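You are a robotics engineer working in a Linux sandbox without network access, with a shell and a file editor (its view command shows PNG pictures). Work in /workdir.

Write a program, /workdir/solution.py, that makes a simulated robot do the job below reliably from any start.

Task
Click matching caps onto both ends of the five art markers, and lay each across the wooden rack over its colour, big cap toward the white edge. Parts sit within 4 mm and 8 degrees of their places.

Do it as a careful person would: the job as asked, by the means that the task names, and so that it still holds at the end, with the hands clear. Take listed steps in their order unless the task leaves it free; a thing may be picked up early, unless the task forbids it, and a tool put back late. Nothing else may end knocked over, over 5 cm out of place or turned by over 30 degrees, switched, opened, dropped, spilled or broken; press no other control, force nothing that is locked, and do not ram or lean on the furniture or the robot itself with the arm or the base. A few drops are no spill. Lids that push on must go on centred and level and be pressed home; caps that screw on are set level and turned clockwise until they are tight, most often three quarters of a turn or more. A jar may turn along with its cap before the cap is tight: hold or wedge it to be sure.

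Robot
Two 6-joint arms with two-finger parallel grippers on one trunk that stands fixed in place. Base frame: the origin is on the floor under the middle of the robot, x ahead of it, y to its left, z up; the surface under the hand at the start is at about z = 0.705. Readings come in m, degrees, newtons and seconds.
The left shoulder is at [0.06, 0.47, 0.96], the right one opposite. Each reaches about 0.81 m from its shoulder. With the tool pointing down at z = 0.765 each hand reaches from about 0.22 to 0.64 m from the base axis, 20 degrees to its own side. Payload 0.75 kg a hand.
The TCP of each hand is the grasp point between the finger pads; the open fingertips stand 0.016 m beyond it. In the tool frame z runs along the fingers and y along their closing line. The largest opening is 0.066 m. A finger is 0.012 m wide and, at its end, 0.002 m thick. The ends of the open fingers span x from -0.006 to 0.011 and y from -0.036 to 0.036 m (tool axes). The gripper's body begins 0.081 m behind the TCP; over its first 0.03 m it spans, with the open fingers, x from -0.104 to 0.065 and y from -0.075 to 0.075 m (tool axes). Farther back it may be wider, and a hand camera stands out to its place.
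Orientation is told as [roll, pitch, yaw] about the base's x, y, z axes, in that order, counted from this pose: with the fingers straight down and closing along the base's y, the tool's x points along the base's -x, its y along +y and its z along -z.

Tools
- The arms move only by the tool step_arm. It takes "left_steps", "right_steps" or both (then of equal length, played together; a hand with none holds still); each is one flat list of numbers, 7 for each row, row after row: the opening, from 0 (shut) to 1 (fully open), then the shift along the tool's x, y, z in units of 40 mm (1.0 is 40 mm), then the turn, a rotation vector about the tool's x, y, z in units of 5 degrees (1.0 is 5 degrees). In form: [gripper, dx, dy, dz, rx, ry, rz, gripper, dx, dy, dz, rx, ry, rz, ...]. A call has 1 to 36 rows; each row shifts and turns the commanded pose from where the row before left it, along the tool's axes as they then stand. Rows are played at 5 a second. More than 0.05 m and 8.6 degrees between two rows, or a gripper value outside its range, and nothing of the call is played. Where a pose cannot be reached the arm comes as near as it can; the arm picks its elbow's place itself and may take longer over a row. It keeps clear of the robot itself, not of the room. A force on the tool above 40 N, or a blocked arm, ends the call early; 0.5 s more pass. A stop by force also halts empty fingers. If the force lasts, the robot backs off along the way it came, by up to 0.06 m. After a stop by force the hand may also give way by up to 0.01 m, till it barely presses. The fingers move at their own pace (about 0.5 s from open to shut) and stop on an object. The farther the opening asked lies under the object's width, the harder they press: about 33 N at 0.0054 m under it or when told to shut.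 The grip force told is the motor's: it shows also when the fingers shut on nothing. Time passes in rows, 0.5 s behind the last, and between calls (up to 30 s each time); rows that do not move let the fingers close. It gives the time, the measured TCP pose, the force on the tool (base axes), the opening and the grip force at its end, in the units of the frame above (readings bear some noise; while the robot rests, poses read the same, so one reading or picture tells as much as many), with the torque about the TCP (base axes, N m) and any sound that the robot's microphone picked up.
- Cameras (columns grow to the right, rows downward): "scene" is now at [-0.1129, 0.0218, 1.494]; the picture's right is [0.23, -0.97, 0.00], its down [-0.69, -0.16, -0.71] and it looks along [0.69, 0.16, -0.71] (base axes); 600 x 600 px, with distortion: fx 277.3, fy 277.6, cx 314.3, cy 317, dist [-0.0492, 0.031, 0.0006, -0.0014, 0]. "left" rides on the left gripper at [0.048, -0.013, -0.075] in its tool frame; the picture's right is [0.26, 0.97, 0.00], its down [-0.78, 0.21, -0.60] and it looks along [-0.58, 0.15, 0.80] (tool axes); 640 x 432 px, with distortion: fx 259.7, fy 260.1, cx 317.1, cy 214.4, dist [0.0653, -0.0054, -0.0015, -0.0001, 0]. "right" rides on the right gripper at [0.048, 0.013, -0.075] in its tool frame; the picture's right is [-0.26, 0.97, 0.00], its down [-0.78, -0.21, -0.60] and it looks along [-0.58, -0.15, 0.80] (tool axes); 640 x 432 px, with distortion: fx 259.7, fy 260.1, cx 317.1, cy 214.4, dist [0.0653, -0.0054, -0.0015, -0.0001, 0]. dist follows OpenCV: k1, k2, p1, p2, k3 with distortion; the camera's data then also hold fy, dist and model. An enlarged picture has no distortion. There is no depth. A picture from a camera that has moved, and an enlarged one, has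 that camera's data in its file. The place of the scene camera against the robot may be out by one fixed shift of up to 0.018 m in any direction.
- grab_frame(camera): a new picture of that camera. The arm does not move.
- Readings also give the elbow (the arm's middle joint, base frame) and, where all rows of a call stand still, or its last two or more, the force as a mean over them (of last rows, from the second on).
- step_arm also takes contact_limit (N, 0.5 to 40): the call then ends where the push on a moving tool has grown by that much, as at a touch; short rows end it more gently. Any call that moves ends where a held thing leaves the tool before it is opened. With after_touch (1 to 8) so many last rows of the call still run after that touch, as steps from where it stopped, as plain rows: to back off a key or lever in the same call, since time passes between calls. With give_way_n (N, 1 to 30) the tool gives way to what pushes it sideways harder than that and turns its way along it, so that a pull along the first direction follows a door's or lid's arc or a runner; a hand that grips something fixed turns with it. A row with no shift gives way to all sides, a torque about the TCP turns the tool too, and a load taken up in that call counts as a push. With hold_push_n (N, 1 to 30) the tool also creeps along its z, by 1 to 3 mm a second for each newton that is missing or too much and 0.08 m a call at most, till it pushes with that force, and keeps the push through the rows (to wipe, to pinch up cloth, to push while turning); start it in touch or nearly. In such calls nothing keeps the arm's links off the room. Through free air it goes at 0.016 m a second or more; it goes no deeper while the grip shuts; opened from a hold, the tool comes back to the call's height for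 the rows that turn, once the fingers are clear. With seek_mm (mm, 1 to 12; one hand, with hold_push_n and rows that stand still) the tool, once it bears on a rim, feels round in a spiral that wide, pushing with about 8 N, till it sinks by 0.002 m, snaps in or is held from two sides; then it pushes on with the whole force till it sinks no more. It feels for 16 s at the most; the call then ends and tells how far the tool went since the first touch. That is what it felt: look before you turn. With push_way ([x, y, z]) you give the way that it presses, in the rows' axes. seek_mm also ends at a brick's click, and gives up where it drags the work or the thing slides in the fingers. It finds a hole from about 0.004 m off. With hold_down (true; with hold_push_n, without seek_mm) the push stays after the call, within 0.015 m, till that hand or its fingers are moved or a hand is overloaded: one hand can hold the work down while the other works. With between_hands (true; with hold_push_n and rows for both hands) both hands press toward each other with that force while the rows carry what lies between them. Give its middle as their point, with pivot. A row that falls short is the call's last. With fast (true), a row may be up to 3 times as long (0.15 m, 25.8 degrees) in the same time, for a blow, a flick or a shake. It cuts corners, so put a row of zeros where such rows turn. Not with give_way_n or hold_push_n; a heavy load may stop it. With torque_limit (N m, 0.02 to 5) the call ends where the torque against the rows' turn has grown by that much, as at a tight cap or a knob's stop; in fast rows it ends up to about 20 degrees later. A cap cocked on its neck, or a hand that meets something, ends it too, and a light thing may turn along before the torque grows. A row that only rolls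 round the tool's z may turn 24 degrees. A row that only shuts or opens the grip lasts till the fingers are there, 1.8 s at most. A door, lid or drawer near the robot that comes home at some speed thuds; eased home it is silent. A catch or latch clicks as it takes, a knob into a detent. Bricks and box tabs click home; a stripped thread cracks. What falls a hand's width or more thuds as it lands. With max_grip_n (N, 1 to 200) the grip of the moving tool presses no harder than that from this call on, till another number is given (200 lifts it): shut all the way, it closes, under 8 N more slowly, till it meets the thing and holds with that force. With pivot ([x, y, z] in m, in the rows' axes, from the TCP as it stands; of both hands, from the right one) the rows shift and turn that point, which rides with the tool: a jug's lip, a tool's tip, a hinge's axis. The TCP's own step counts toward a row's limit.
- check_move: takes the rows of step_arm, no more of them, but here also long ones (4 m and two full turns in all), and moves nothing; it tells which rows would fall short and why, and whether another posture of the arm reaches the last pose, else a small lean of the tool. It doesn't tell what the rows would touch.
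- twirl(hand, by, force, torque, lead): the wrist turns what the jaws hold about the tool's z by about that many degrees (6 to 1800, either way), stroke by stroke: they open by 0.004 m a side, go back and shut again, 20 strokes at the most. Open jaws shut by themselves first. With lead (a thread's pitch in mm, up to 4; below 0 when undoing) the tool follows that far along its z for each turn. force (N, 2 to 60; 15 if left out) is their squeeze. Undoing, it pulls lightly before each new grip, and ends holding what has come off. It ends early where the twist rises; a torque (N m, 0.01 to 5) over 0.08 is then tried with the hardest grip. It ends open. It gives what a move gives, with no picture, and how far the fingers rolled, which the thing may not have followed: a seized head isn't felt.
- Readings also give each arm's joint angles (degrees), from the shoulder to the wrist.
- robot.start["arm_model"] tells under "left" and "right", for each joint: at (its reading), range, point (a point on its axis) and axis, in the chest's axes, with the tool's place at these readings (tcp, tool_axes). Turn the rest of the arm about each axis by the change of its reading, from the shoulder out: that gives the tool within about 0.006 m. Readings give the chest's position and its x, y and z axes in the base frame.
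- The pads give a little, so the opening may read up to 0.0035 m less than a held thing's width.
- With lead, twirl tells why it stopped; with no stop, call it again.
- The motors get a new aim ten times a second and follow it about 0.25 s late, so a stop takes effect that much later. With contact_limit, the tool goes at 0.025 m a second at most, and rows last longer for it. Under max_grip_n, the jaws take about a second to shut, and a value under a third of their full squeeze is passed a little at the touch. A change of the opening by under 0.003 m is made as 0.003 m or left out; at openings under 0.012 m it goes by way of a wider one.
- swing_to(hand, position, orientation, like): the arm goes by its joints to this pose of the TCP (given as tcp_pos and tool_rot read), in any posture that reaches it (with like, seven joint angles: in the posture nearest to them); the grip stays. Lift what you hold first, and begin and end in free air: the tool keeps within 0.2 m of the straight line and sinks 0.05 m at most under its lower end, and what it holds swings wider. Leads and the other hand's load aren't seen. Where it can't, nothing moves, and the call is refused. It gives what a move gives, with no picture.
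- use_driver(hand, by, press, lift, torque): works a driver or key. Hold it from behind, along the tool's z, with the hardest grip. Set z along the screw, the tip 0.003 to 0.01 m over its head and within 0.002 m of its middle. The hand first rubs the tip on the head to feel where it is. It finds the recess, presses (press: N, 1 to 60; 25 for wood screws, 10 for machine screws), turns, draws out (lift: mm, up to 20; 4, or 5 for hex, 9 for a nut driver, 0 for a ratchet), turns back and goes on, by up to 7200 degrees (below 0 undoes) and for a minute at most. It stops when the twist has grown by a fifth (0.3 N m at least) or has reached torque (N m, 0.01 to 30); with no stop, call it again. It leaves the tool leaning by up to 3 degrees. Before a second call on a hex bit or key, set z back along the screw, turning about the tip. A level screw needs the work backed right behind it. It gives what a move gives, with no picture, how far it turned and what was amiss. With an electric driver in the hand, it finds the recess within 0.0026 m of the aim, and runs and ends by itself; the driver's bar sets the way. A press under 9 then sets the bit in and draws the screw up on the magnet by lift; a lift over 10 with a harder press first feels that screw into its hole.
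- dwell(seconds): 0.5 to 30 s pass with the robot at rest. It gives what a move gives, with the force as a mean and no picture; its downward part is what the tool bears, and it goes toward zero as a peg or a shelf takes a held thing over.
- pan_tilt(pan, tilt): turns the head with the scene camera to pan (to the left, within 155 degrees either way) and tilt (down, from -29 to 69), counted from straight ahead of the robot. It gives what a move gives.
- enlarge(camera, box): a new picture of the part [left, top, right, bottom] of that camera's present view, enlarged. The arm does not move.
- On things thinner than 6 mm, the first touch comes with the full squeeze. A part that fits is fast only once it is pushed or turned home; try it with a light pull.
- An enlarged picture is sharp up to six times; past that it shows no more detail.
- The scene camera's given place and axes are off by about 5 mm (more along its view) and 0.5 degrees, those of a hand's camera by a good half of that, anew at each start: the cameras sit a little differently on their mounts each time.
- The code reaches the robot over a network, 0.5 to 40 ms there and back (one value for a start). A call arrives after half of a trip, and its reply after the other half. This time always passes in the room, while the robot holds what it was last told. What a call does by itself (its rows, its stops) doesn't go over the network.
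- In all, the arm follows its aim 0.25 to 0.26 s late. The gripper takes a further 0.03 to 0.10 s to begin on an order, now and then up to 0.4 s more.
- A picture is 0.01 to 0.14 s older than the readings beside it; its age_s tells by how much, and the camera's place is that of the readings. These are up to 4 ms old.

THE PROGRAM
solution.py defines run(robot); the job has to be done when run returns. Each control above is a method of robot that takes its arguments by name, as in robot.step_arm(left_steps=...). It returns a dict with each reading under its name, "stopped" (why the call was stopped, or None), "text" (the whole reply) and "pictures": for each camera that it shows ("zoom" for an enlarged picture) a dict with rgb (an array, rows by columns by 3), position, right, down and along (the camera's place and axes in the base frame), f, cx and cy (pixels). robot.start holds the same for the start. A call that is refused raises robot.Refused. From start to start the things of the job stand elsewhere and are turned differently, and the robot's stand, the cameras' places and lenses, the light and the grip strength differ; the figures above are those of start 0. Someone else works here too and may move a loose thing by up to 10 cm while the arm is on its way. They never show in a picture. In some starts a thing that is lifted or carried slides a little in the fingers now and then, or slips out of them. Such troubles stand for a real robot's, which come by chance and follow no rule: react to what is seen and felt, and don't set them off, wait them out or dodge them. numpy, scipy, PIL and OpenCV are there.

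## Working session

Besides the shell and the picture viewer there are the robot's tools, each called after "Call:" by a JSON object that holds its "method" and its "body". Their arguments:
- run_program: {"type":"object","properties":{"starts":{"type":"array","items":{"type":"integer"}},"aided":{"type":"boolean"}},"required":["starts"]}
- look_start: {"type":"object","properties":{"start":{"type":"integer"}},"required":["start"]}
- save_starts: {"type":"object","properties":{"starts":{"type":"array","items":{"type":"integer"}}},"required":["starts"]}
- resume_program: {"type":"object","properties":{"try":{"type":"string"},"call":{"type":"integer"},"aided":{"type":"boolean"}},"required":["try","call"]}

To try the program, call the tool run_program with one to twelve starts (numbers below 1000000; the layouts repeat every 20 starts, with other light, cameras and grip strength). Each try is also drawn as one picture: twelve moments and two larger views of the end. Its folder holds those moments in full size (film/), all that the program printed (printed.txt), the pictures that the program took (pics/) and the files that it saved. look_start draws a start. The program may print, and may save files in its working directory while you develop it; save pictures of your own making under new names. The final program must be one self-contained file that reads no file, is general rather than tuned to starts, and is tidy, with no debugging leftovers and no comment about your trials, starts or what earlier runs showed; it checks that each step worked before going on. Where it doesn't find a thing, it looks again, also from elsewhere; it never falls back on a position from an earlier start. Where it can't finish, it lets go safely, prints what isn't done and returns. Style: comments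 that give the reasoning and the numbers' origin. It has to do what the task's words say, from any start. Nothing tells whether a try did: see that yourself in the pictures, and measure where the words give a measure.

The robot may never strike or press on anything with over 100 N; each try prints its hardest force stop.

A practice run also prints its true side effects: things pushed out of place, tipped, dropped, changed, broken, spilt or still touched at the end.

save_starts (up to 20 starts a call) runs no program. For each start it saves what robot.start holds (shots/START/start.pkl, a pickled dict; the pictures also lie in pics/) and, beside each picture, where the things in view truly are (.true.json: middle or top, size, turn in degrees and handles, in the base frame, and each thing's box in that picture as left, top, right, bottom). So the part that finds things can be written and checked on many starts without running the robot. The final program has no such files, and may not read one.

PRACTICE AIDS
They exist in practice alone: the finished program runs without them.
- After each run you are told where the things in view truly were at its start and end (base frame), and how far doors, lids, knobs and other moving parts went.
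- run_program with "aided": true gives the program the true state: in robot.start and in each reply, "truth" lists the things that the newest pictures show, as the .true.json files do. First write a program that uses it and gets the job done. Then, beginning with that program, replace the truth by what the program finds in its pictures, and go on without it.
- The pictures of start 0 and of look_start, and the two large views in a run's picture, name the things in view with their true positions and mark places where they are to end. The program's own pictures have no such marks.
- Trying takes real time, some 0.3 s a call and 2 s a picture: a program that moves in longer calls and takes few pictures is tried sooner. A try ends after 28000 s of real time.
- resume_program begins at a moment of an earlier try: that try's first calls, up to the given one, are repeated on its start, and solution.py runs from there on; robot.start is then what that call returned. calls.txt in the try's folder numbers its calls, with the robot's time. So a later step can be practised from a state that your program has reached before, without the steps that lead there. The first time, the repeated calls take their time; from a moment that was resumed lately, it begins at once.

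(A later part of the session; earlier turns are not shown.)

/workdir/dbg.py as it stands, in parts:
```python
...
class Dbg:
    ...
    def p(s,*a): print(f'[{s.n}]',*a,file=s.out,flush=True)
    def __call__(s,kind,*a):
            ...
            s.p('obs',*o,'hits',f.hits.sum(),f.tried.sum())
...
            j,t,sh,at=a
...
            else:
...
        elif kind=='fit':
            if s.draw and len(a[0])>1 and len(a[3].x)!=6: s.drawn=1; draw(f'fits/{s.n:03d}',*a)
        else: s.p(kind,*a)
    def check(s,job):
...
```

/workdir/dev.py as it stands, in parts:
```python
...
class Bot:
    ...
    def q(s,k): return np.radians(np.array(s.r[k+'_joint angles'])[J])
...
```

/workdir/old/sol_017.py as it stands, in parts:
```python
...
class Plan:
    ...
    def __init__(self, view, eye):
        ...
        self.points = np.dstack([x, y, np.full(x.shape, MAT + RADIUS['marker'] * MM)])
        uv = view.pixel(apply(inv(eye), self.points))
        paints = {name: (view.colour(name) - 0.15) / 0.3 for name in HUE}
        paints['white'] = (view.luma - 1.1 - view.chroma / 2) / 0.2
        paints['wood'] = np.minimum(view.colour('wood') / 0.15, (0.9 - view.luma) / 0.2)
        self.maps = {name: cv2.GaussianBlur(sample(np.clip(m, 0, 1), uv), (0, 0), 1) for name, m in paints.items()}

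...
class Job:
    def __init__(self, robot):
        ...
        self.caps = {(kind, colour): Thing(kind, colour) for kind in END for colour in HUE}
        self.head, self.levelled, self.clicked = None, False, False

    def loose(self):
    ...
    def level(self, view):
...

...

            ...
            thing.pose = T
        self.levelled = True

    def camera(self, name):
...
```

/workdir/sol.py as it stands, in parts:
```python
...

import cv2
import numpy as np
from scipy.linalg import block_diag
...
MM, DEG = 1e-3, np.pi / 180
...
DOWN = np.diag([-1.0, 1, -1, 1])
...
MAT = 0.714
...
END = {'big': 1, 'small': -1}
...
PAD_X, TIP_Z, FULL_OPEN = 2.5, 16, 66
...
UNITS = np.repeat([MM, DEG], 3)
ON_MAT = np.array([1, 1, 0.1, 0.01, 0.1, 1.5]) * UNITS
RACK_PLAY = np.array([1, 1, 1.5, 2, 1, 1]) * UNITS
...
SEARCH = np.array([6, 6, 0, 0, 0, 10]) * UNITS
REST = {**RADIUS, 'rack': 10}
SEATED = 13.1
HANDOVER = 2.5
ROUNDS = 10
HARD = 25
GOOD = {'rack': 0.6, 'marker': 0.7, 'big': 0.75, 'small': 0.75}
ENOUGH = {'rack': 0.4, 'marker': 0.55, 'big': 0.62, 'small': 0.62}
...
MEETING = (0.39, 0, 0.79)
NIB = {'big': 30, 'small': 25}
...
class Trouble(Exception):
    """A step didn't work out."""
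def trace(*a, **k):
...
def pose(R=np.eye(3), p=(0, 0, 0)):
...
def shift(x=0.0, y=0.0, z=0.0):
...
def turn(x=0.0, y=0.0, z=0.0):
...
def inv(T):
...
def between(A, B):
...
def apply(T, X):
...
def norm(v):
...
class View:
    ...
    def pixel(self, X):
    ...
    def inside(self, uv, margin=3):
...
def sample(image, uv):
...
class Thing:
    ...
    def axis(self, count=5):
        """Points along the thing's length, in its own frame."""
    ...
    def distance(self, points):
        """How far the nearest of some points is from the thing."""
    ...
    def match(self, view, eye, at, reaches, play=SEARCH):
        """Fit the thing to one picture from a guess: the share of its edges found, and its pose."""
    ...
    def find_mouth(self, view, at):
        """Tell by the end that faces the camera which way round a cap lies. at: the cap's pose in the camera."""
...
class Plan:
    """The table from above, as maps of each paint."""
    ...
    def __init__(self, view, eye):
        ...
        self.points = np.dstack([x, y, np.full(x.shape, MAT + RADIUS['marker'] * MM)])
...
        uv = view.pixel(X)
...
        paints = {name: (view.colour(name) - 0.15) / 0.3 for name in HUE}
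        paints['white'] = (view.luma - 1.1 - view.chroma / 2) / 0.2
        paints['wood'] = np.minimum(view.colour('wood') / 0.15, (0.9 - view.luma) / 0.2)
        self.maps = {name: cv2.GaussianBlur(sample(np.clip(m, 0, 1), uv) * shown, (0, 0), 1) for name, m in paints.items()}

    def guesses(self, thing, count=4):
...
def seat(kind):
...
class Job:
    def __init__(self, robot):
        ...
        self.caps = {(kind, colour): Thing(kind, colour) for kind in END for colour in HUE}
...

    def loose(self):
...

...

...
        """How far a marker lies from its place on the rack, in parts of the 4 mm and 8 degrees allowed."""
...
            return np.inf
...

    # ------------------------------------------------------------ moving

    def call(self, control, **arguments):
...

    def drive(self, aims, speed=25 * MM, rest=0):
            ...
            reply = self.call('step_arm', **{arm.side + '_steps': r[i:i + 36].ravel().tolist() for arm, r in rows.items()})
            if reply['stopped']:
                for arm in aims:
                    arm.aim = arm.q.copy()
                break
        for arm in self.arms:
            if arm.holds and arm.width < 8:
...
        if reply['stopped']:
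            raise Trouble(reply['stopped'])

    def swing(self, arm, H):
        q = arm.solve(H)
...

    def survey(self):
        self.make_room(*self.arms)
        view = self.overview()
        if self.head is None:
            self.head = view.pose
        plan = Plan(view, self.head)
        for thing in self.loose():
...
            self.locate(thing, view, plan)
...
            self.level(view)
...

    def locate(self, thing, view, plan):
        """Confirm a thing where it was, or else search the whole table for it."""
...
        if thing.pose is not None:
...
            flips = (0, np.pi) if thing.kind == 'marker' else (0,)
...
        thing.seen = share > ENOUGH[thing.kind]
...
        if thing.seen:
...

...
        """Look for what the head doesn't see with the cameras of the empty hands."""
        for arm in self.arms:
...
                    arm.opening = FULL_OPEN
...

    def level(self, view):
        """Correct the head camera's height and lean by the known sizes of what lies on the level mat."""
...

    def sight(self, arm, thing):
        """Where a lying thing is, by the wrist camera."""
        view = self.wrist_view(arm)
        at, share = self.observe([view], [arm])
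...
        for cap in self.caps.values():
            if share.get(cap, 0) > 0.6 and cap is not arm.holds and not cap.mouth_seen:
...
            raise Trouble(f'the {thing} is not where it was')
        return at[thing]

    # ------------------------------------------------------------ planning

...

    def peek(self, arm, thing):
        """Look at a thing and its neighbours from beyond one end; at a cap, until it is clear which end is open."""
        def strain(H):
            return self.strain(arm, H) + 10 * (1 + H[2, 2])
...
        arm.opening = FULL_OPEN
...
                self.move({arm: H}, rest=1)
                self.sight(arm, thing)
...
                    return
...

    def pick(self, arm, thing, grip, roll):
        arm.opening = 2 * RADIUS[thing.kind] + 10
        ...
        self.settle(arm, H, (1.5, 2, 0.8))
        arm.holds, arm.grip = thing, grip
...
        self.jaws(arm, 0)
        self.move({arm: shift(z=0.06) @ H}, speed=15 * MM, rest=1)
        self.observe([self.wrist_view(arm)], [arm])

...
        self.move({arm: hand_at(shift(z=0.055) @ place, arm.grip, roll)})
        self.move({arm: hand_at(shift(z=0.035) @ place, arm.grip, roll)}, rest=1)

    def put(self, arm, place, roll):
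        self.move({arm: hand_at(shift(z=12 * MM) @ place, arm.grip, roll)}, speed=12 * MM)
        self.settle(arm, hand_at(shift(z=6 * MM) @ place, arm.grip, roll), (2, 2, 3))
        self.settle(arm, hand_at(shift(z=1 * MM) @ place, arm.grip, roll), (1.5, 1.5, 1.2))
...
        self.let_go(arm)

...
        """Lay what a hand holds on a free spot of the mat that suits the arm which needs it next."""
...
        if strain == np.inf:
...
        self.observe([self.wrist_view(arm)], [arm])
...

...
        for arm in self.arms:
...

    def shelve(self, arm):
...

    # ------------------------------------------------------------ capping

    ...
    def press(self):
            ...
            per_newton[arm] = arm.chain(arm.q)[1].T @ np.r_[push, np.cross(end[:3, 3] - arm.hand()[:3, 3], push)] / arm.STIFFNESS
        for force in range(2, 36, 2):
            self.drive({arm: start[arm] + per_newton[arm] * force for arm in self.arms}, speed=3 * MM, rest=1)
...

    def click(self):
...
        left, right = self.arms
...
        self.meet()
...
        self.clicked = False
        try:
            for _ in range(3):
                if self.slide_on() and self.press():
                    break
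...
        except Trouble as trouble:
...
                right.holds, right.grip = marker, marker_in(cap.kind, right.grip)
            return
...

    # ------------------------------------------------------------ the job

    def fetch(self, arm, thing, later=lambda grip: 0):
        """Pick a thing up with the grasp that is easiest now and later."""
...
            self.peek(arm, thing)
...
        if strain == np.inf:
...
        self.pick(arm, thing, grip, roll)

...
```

View /workdir/start0/pics/000_scene.png

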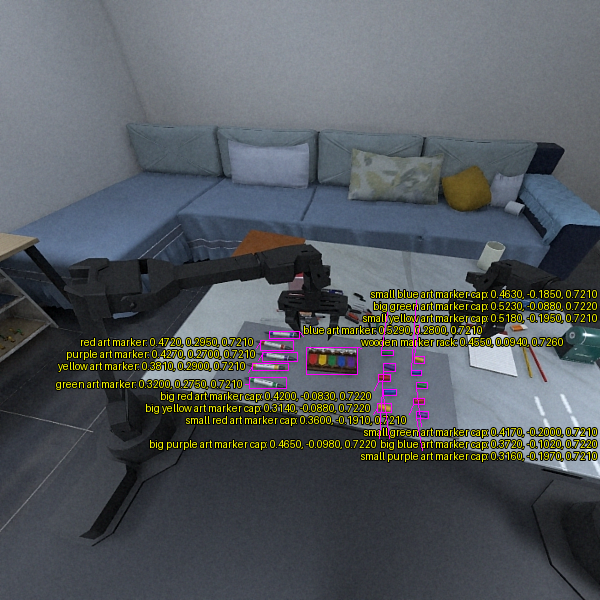

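```bash
cd /workdir; cp sol.py old/sol_017.py; python3 - <<'EOF'
import re
s=open('sol.py').read()
def rep(a,b,n=1):
    global s
    assert s.count(a)==n,(a,s.count(a))
    s=s.replace(a,b)
def cut(a,b,new):
    global s
    i=s.index(a); j=s.index(b,i) if b else len(s)
    s=s[:i]+new+s[j:]
rep("SEARCH = np","ADRIFT = np.array([4, 4, 6, 0.01, 4, 3]) * UNITS\nSEARCH = np")
rep("HANDOVER = 2.5\n","HANDOVER = 2.5\nROUNDS = 10\n")
rep("""        uv = view.pixel(apply(inv(eye), self.points))
""","""        X = apply(inv(eye), self.points)
        uv = view.pixel(X)
        shown = view.inside(uv) & (X[..., 2] > 0)
""")
rep("sample(np.clip(m, 0, 1), uv), (0, 0), 1)","sample(np.clip(m, 0, 1), uv) * shown, (0, 0), 1)")
rep("        self.head, self.levelled, self.clicked = None, False, False\n","        self.head, self.mat, self.clicked = None, None, False\n")
rep("""    # ------------------------------------------------------------ moving
""","""    def other(self, arm):
        return self.right if arm is self.left else self.left

    def misfit(self, marker):
        \"\"\"How far a marker lies from its place on the rack, in parts of the 4 mm and 8 degrees allowed.\"\"\"
        if not (self.rack.seen and marker in self.lying() and len(marker.has) == 2):
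            return np.inf
        off = between(self.rack.pose @ slot(marker.colour), marker.pose)
        return max(norm(off[:2]) / (4 * MM), abs(off[5]) / (8 * DEG))

    # ------------------------------------------------------------ moving
""")
cut("            if reply['stopped']:\n","    def swing(","""            if reply['stopped']:
                for arm in aims:
                    arm.aim = arm.q.copy()
                break
        for arm in self.arms:
            if arm.holds and arm.width < 8:
                lost, arm.holds = arm.holds, None
                lost.play = ADRIFT
                raise Trouble(f'the {lost} is not in the hand')
        if reply['stopped']:
            raise Trouble(reply['stopped'])

""")
cut("    def survey(self):","    def level(self","""    def survey(self):
        self.make_room(*self.arms)
        view = self.overview()
        if self.head is None:
            self.head = view.pose
        plan = Plan(view, self.head)
        for thing in self.loose():
            if thing.kind == 'marker' and thing.colour in self.rack.has:
                thing.pose = self.rack.pose @ slot(thing.colour)
            self.locate(thing, view, plan)
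        if self.rack.seen:
            self.rack.has = {marker.colour for marker in self.markers if self.misfit(marker) < 3}
        if self.mat is None and len(self.lying()) > 8:
            self.level(view)
            parts = np.vstack([apply(thing.pose, thing.axis(2)) for thing in self.lying() if thing is not self.rack])
            self.mat = parts.min(0), parts.max(0)

    def locate(self, thing, view, plan):
        \"\"\"Confirm a thing where it was, or else search the whole table for it.\"\"\"
        eye, found = self.camera(view.camera), []
        if thing.pose is not None:
            share, at = thing.match(view, eye, thing.pose, (8, 4, 3))
            found.append((share + 0.03, at))
        if not found or share < GOOD[thing.kind]:
            flips = (0, np.pi) if thing.kind == 'marker' else (0,)
            found += [thing.match(view, eye, at @ turn(z=flip), (10, 5, 3)) for at in plan.guesses(thing) for flip in flips]
        share, at = max(found, key=first, default=(0, None))
        thing.seen = share > ENOUGH[thing.kind]
        trace('locate', self, thing, [f[0] for f in found], at)
        if thing.seen:
            if thing.pose is not None and norm(between(thing.pose, at) / [8, 8, 20, 90, 20, 20] / UNITS) > 1:
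                thing.mouth_seen, thing.play = False, thing.play if thing is self.rack else ADRIFT
            thing.pose = at

    def search(self, thing):
        \"\"\"Look for what the head doesn't see with the cameras of the empty hands.\"\"\"
        for arm in self.arms:
            for x, y in ((0.22, 0.25), (0.4, 0.3), (0.4, 0.12), (0.25, 0.05), (0.4, -0.05)):
                H = shift(x, y * arm.outward, 0.84) @ DOWN
                if not (thing.seen or arm.holds) and self.strain(arm, H) < 5:
                    arm.opening = FULL_OPEN
                    self.move({arm: H}, rest=1)
                    view = self.wrist_view(arm)
                    self.observe([view], [arm])
                    self.locate(thing, view, Plan(view, self.camera(arm.side)))
            self.make_room(arm)
        if not thing.seen:
            self.empty_hands()
            raise Trouble(f'the {thing} is nowhere to be seen')

""")
rep("        self.levelled = True\n","")
cut("    def sight(self, arm, thing):","    # ------------------------------------------------------------ planning","""    def sight(self, arm, thing):
        \"\"\"Where a lying thing is, by the wrist camera.\"\"\"
        view = self.wrist_view(arm)
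        at, share = self.observe([view], [arm])
        eye = self.camera(arm.side)
        if thing.play is ADRIFT:
            ray = thing.pose[:3, 3] - self.head[:3, 3]
            heights = MAT + (REST[thing.kind] + np.array([-9, 0, 8, 16])) * MM - thing.pose[2, 3]
            share[thing], at[thing] = max((thing.match(view, eye, shift(*ray * h / ray[2]) @ thing.pose, (12, 8, 5, 3))
                                           for h in heights), key=first)
        trace('sight', str(thing), round(share.get(thing, 0), 2), thing in at and between(thing.pose, at[thing]) / UNITS)
        for cap in self.caps.values():
            if share.get(cap, 0) > 0.6 and cap is not arm.holds and not cap.mouth_seen:
                cap.find_mouth(view, inv(eye) @ at[cap])
        if share.get(thing, 0) < CLOSE[thing.kind]:
            raise Trouble(f'the {thing} is not where it was')
        return at[thing]

""")
rep("MEETING = (","CLOSE = {'rack': 0.33, 'marker': 0.55, 'big': 0.55, 'small': 0.55}\nMEETING = (")
cut("    def peek(self, arm, thing):","    def pick(self","""    def peek(self, arm, thing):
        \"\"\"Look at a thing and its neighbours from beyond one end; at a cap, until it is clear which end is open.\"\"\"
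        def strain(H):
            return self.strain(arm, H) + 10 * (1 + H[2, 2])
        stations = [min((hand_at(thing.pose, grip_for(thing.kind, way, tilt * DEG), roll * DEG) @ shift(z=-0.1)
                         for roll in range(-40, 41, 10)), key=strain) for way in (1, -1) for tilt in (-20, -35)]
        arm.opening = FULL_OPEN
        for H in sorted(stations, key=strain):
            if strain(H) < np.inf:
                self.move({arm: H}, rest=1)
                self.sight(arm, thing)
                if thing.mouth_seen or thing.kind == 'marker':
                    return
        raise Trouble(f'the {thing} cannot be seen well enough')

""")
rep("""        arm.holds, arm.grip = thing, grip
        self.jaws(arm, 0)
""","""        arm.holds, arm.grip = thing, grip
        if thing.kind == 'marker':
            self.rack.has.discard(thing.colour)
        self.jaws(arm, 0)
""")
cut("    def put(self","    # ------------------------------------------------------------ capping","""    def hover(self, arm, place, roll):
        self.make_room(self.other(arm))
        self.move({arm: hand_at(shift(z=0.055) @ place, arm.grip, roll)})
        self.move({arm: hand_at(shift(z=0.035) @ place, arm.grip, roll)}, rest=1)

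    def put(self, arm, place, roll):
        self.move({arm: hand_at(shift(z=12 * MM) @ place, arm.grip, roll)}, speed=12 * MM)
        self.settle(arm, hand_at(shift(z=6 * MM) @ place, arm.grip, roll), (2, 2, 3))
        self.settle(arm, hand_at(shift(z=1 * MM) @ place, arm.grip, roll), (1.5, 1.5, 1.2))
        arm.holds.pose, arm.holds.play = place, ON_MAT
        self.let_go(arm)

    def lay_down(self, arm):
        \"\"\"Lay what a hand holds on a free spot of the mat that suits the arm which needs it next.\"\"\"
        thing, (low, high), options = arm.holds, self.mat, []
        taker = self.left if thing.kind == 'marker' else self.right
        for x, y, yaw in product(np.linspace(low[0], high[0], 9), np.linspace(low[1], high[1], 21), range(0, 360, 45)):
            place = shift(x, y, MAT + REST[thing.kind] * MM) @ turn(z=yaw * DEG)
            points = apply(place, thing.axis(9))
            overhang = np.maximum(low - points, points - high)[:, :2].max()
            gap = min(other.distance(points) for other in self.lying())
            if overhang < 10 * MM and gap > 12 * MM:
                strain = sum(self.strain(user, hand_at(place, grip, 0)) / 4
                             for user, grip in ((arm, arm.grip), (taker, grip_for(thing.kind, 1, 0))))
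                options.append((min(strain, 9) + max(35 - gap / MM, 0) ** 2 / 50 + norm(place[:3, 3] - arm.hand()[:3, 3]), place))
        strain, roll, place = min(((rank + strain, roll, place) for rank, place in sorted(options, key=first)[:20]
                                   for strain, roll in [self.berth(arm, place, arm.grip)]), key=first, default=(np.inf, 0, 0))
        trace('lay_down', str(thing), len(options), strain, roll / DEG, strain < np.inf and place[:3, 3])
        if strain == np.inf:
            raise Trouble(f'there is no room to lay the {thing} down')
        self.hover(arm, place, roll)
        self.observe([self.wrist_view(arm)], [arm])
        self.put(arm, place, roll)
        self.make_room(arm)

    def empty_hands(self):
        for arm in self.arms:
            if arm.holds:
                self.lay_down(arm)

    def shelve(self, arm):
        marker = arm.holds
        place = self.rack.pose @ slot(marker.colour)
        strain, roll = self.berth(arm, place, arm.grip)
        trace('shelve', arm.side, strain, roll / DEG)
        if strain > HARD:
            self.lay_down(arm)
            raise Trouble(f'the {marker} cannot be put on the rack with this grasp')
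        self.hover(arm, place, roll)
        place = self.sight(arm, self.rack) @ slot(marker.colour)
        self.rack.has.add(marker.colour)
        self.put(arm, place, roll)

""")
rep("ROUNDS = 10\n","ROUNDS = 10\nHARD = 25\n")
rep("import cv2\n","from itertools import product\n\nimport cv2\n")
rep("""        self.clicked = False
        for force in range""","""        for force in range""")
cut("    def click(self):",None,'''    def click(self):
        """Put the cap in the right hand on the marker in the left. Both hands then hold the marker."""
        left, right = self.arms
        marker, cap = left.holds, right.holds
        self.meet()
        outward = (left.hand() @ left.grip @ seat(cap.kind))[:3, 0]
        self.clicked = False
        try:
            for _ in range(3):
                if self.slide_on() and self.press():
                    break
                trace('retry', self.offset() / UNITS[:5])
                for gap in np.linspace(self.offset()[0] / MM, NIB[cap.kind] + 7, 4)[1:]:
                    self.advance(gap, 4)
        except Trouble as trouble:
            print(trouble)
        if self.clicked:
            marker.has.add(cap.kind)
            if right.holds:
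                right.holds, right.grip = marker, marker_in(cap.kind, right.grip)
            return
        self.move({right: shift(*outward * 0.045) @ right.hand()}, speed=6 * MM)
        if left.holds and right.holds:
            cap.mouth_seen = False
            self.recover()
            self.empty_hands()
        raise Trouble(f'the {cap} has not clicked on')

    # ------------------------------------------------------------ the job

    def fetch(self, arm, thing, later=lambda grip: 0):
        """Pick a thing up with the grasp that is easiest now and later."""
        self.make_room(self.other(arm))
        if not arm.knows_fingers or thing.play is ADRIFT or (thing.kind in END and not thing.mouth_seen):
            self.peek(arm, thing)
        strain, grip, roll = min(((now + min(later(grip), HARD), grip, roll) for now, grip, roll in self.grasps(arm, thing)), key=first)
        trace('plan', str(thing), arm.side, round(strain, 1), 'tilt', round(np.arcsin(grip[2, 0]) / DEG), 'way', round(grip[0, 0]), 'roll', round(roll / DEG))
        if strain == np.inf:
            raise Trouble(f'the {thing} is out of reach')
        self.pick(arm, thing, grip, roll)

    def relay(self, arm, thing):
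        """Where the other arm reaches a thing much better, let it bring the thing over. Tell whether it did."""
        helper, strain = self.other(arm), self.grasps(arm, thing)[0][0]
        if strain < 12 or strain < self.grasps(helper, thing)[0][0] + 8:
            return False
        self.empty_hands()
        self.fetch(helper, thing)
        self.lay_down(helper)
        return True

    def finish(self, marker):
        """Take one marker from whatever state it is in to the rack."""
        left, right = self.arms
        caps = [self.caps[kind, marker.colour] for kind in END if kind not in marker.has]
        for thing in [self.rack, marker] + caps:
            if thing in self.loose() and not thing.seen:
                self.search(thing)
        for arm, needs in ((left, [marker]), (right, caps or [marker])):
            if arm.holds and arm.holds not in needs:
                return self.lay_down(arm)
            if caps and any(self.relay(arm, thing) for thing in needs if thing is not arm.holds):
                return
        place = self.rack.pose @ slot(marker.colour)

        def by_barrel(arm, grip):
            return self.berth(arm, place, grip, marker)[0]

        def by_cap(cap, grip):
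            return HANDOVER + by_barrel(right, marker_in(cap.kind, grip))
        if not (caps or left.holds or right.holds):
            arm = min(self.arms, key=lambda arm: min(now + min(by_barrel(arm, grip), HARD) for now, grip, _ in self.grasps(arm, marker)))
            self.fetch(arm, marker, lambda grip: by_barrel(arm, grip))
        if caps and not right.holds:
            for cap in caps:
                if not cap.mouth_seen:
                    self.make_room(left)
                    self.peek(right, cap)
        ease = {cap: np.inf if cap is right.holds else min(now + by_cap(cap, grip) for now, grip, _ in self.grasps(right, cap))
                for cap in caps}
        caps.sort(key=lambda cap: (cap is not right.holds, -ease[cap]))
        if caps and not left.holds:
            self.fetch(left, marker, lambda grip: min(by_barrel(left, grip), ease[caps[-1]]))
        for cap in caps:
            stay = by_barrel(left, left.grip) if cap is caps[-1] else 0
            if not right.holds:
                self.fetch(right, cap, lambda grip: min(stay, by_cap(cap, grip)) if stay > HANDOVER else 0)
            self.click()
            if not (left.holds and right.holds):
                raise Trouble(f'one hand has lost the {marker}')
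            self.let_go(left if stay > HANDOVER + by_barrel(right, right.grip) else right)
        self.shelve(left if left.holds else right)

    def recover(self):
        """Bring both hands up into free air, and make the robot's aim known again by an absolute move."""
        if self.left.holds and self.left.holds is self.right.holds:
            self.let_go(self.right)
        for arm in self.arms:
            if not arm.holds and arm.opening < FULL_OPEN:
                self.let_go(arm)
            H = arm.hand()
            if H[2, 3] < 0.77:
                self.move({arm: shift(z=0.79 - H[2, 3]) @ H}, speed=12 * MM)
        self.make_room(*self.arms)
        for arm in self.arms:
            self.swing(arm, self.aside(arm))

    def todo(self):
        return [marker for marker in self.markers if self.misfit(marker) > 0.85]

    def work(self):
        for arm in self.arms:
            self.swing(arm, self.aside(arm))
        self.call('pan_tilt', pan=0, tilt=53)
        self.rounds = dict.fromkeys(self.markers, 0)
        self.loop()

    def loop(self):
        rounds, shaken = self.rounds, False
        for _ in range(6 * ROUNDS):
            try:
                if shaken:
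                    self.recover()
                shaken = False
                self.survey()
                trace('checkpoint', self)
                todo = [marker for marker in self.todo() if rounds[marker] < ROUNDS]
                if not todo:
                    return self.empty_hands()
                marker = max(todo, key=self.urgency)
                rounds[marker] += 1
                self.finish(marker)
            except (Trouble, self.robot.Refused) as trouble:
                print(f'{trouble}: looking again')
                shaken = True

    def urgency(self, marker):
        """What is in hand comes first, then the far slots, so that the arm never leans over a marker that is done."""
        held = any(arm.holds and arm.holds.colour == marker.colour for arm in self.arms)
        return held, norm((self.rack.pose @ slot(marker.colour))[:3, 3] - self.left.points[1]) if self.rack.seen else 0


def run(robot):
    job = Job(robot)
    job.work()
    for marker in job.todo():
        print(f'not done: the {marker}')
''')
open('sol.py','w').write(s)
d=open('dbg.py').read()
i=d.index("        elif kind=='same':"); j=d.index("        elif kind=='fit':")
d=d[:i]+"""        elif kind=='locate':
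            j,t,sh,at=a
            if at is None: s.p('locate',t,'NONE')
            else:
                mv=None if t.pose is None else between(t.pose,at)/UNITS
                s.p('locate' if (mv is None or len(sh)>1 or abs(mv).max()>4 or not t.seen) else 'same',t,np.round(sh,2),t.seen,at[:3,3]/MM,'moved',mv)
"""+d[j:]
d=d.replace("elif kind=='checkpoint': s.check(a[0])","elif kind=='checkpoint': s.check(a[0]); s.p('misfit',np.array([a[0].misfit(m) for m in a[0].markers]))")
d=d.replace("if s.draw and len(a[0])>1 and len(a[3].x)!=6: draw","if s.draw and len(a[0])>1 and len(a[3].x)!=6: s.drawn=1; draw")
open('dbg.py','w').write(d)
EOF
python3 -c "import dbg"; grep -n "Refused" -r old/*.py dev.py | head -3; cat tp.py
```

```text
import sys,json,time
from dbg import *
import sol
class Rb: pass
def job(st):
    r=Rb(); r.start=pickle.load(open(f'shots/{st}/start.pkl','rb')); j=Job(r)
    th=json.load(open(f'shots/{st}/pics/000_scene.true.json'))['things']
    T={str(t):t for t in true_things(th)}; yaw0={str(t):t.pose[:3,:3] for t in true_things(json.load(open('shots/0/pics/000_scene.true.json'))['things'])}
    for t in j.loose():
        if str(t) in T:
            t.pose,t.seen=T[str(t)].pose,True
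            if t.kind!='rack': t.pose[:3,:3]=yaw0[str(t)]
    return j
if __name__=='__main__':
  for st in map(int,sys.argv[1:]):
    j=job(st); L,R=j.arms; o=[]; t0=time.time()
    caps=[round(j.grasps(R,c)[0][0],1) for c in j.caps.values() if c.seen]
    todo=[m for m in j.markers if m.seen]
    up=lambda m:norm((j.rack.pose@slot(m.colour))[:3,3]-L.points[1])
    for m in sorted(todo,key=up,reverse=True):
        place=j.rack.pose@slot(m.colour); m.has={'big','small'}
        g=j.grasps(L,m); opts=[(s+j.berth(L,place,grip,m)[0],s,grip,j.berth(L,place,grip,m)[1]) for s,grip,roll in g]; b=min(opts,key=first)
        rr=[]
        for k in END:
            c=j.caps[k,m.colour]
            if not c.seen: continue
            gs=j.grasps(R,c); rr.append(min(s-gs[0][0]+j.berth(R,place,j.by_cap(k,grip),m)[0] for s,grip,roll in gs if s<99) if gs[0][0]<99 else 99); 
        o.append(f'{m.colour[0]} L{b[0]:.1f}(t{np.arcsin(b[2][2,0])/DEG:.0f} r{b[3]/DEG:.0f}) R{g[0][0]+min(rr):.1f}')
        m.pose=place
        for k in END: j.caps[k,m.colour].seen=False
    print(st,'capmax',max(caps),'|',' | '.join(o),flush=True)
```

```bash
cd /workdir; cat > ed.py <<'EOF'
class Ed:
    def __init__(s,f='sol.py'): s.f=f; s.s=open(f).read()
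    def rep(s,a,b,n=1):
        assert s.s.count(a)==n,(a,s.s.count(a)); s.s=s.s.replace(a,b)
    def cut(s,a,b,new):
        i=s.s.index(a); j=s.s.index(b,i) if b else len(s.s); s.s=s.s[:i]+new+s.s[j:]
    def save(s): open(s.f,'w').write(s.s)
EOF
python3 - <<'EOF'
from ed import Ed
e=Ed()
e.rep("""                                           for h in heights), key=first)
""","""                                           for h in heights), key=first)
            if share[thing] > CLOSE[thing.kind]:
                thing.pose = at[thing]
""")
e.rep("        taker = self.left if thing.kind == 'marker' else self.right\n","        taker = self.right if thing.kind in END else self.left if len(thing.has) < 2 else self.other(arm)\n")
e.rep("""        q = arm.solve(H)
        T = arm.chain(q)[0]
""","""        q = arm.solve(H)
        if q is None:
            raise Trouble('out of reach')
        T = arm.chain(q)[0]
""")
e.rep("""        H = arm.hand()
        H[:3, 3] = np.clip(H[0, 3], 0.33, 0.45), 0.24 * arm.outward, 0.79
        return H
""","""        H = arm.hand()
        spot = shift(np.clip(H[0, 3], 0.33, 0.45), 0.24 * arm.outward, 0.79)
        return min((spot @ turn(z=yaw * DEG) @ pose(H[:3, :3]) for yaw in (0, 30, -30, 60, -60)), key=lambda H: self.strain(arm, H))
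""")
e.rep("""            if not arm.holds and arm.opening < FULL_OPEN:
""","""            if not arm.holds and arm.hand()[2, 3] < 0.82:
""")
e.rep("""                break
        self.drive({arm: arm.q + arm.sag for arm in self.arms}, speed=8 * MM, rest=1)
""","""                break
        if not self.clicked and self.offset()[0] < 2 * MM:
            self.drive({arm: arm.q + arm.sag - per_newton[arm] * 6 for arm in self.arms}, speed=8 * MM, rest=2)
            self.clicked = self.offset()[0] < 3 * MM
            trace('pull', self.offset()[:3] / MM)
        self.drive({arm: arm.q + arm.sag for arm in self.arms}, speed=8 * MM, rest=1)
""")
e.save()
EOF
cat > solution.py <<'EOF'
import sys; sys.path.insert(0,'/workdir')
from dbg import *
def run(robot):
    d=Dbg(); j=Job(robot)
    try:
        j.work(); print('todo',[str(m) for m in j.todo()],j.reply['clock'])
    finally: d.save(j)
EOF
python3 -c "import dbg"; python3 -m pyflakes sol.py 2>&1 | head; python3 ts.py 0 5 2>&1 | cut -c1-220 | tail -24
```

```text
python3.13: No module named pyflakes
  sight rack 0.69 [-0.3  -0.11 -0.42 -0.62  0.37 -0.21]
  fingers right [69] [72] [-0.87  4.61 -1.08 -0.04  0.03  0.03]
  obs [ 4.11 -0.05 -1.36 -0.41 -0.23 -1.67] 622 658
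  sight rack 0.87 [-0.09  0.44  0.65  0.55 -0.1  -0.45]
    big red cap False 1.14;    big green cap False 0.91;    big blue cap False 1.14;    big purple cap False 1.2;  obs [ 1.22  2.26 -0.95  0.8  -0.41 -0.36] 284 315
  sight rack 0 False
    small yellow cap True 1.79;    small green cap True 1.09;    small blue cap True 1.29;    small purple cap True 1.08;  obs [ 0.97 -1.44  0.1  -0.11 -0.18 -0.  ] 582 693
  sight rack 0 False
    small red cap False 0.45;    small yellow cap True 0.54;    small green cap True 0.39;    small blue cap True 0.58;    small purple cap True 0.39;  mouths y [1, 1, 1, 1, 1, -1, -1, -1, -1, -1]
start 5
  level [ 0.11 -0.14 -1.71] [0.12 0.29 3.13] [0.5  0.72 1.   1.   1.   0.83 0.83 0.85 0.81 0.8  1.   0.97 1.   0.98 0.97 1.   0.99 1.   1.   1.  ]
  n 16 rack [12.65 13.41 -0.08] [-1.01  1.14 -0.01] markers [ 8.54 11.52 -0.  ] caps [12.05 10.26 -0.18] [0.97 1.02 0.12] 1.3
  fingers left [46] [72] [ 4.05  0.82  1.56 -0.06  0.01  0.07]
  obs [12.97  3.32 -1.94  1.78  3.39  3.62] 591 828
  sight rack 0 False
  fingers right [43] [72] [ 0.62  1.75  0.69 -0.03  0.02  0.02]
  obs [ -6.39 -10.51   8.78   2.43   2.22  -0.18] 397 630
  sight rack 0.08 [-0.09  0.28  1.17 -0.98  0.34 -0.4 ]
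    big red cap False 1.21;    big blue cap False 1.11;    big purple cap False 1.16;  fingers right [54] [72] [ 0.67  1.73  0.54 -0.03  0.02  0.02]
  obs [ 4.73  5.78 -8.18 -1.87 -2.28  1.57] 312 338
  sight rack 0 False
    small green cap True 1.15;    small blue cap True 1.38;    small purple cap True 1.15;  obs [ 2.05  1.13  0.35 -0.1   0.41  0.14] 611 693
  sight rack 0 False
    small red cap False 0.37;    small yellow cap False 0.5;    small green cap True 0.35;    small blue cap True 0.45;    small purple cap True 0.34;  mouths y [1, 1, 1, 1, 1, -1, -1, -1, -1, -1]
```

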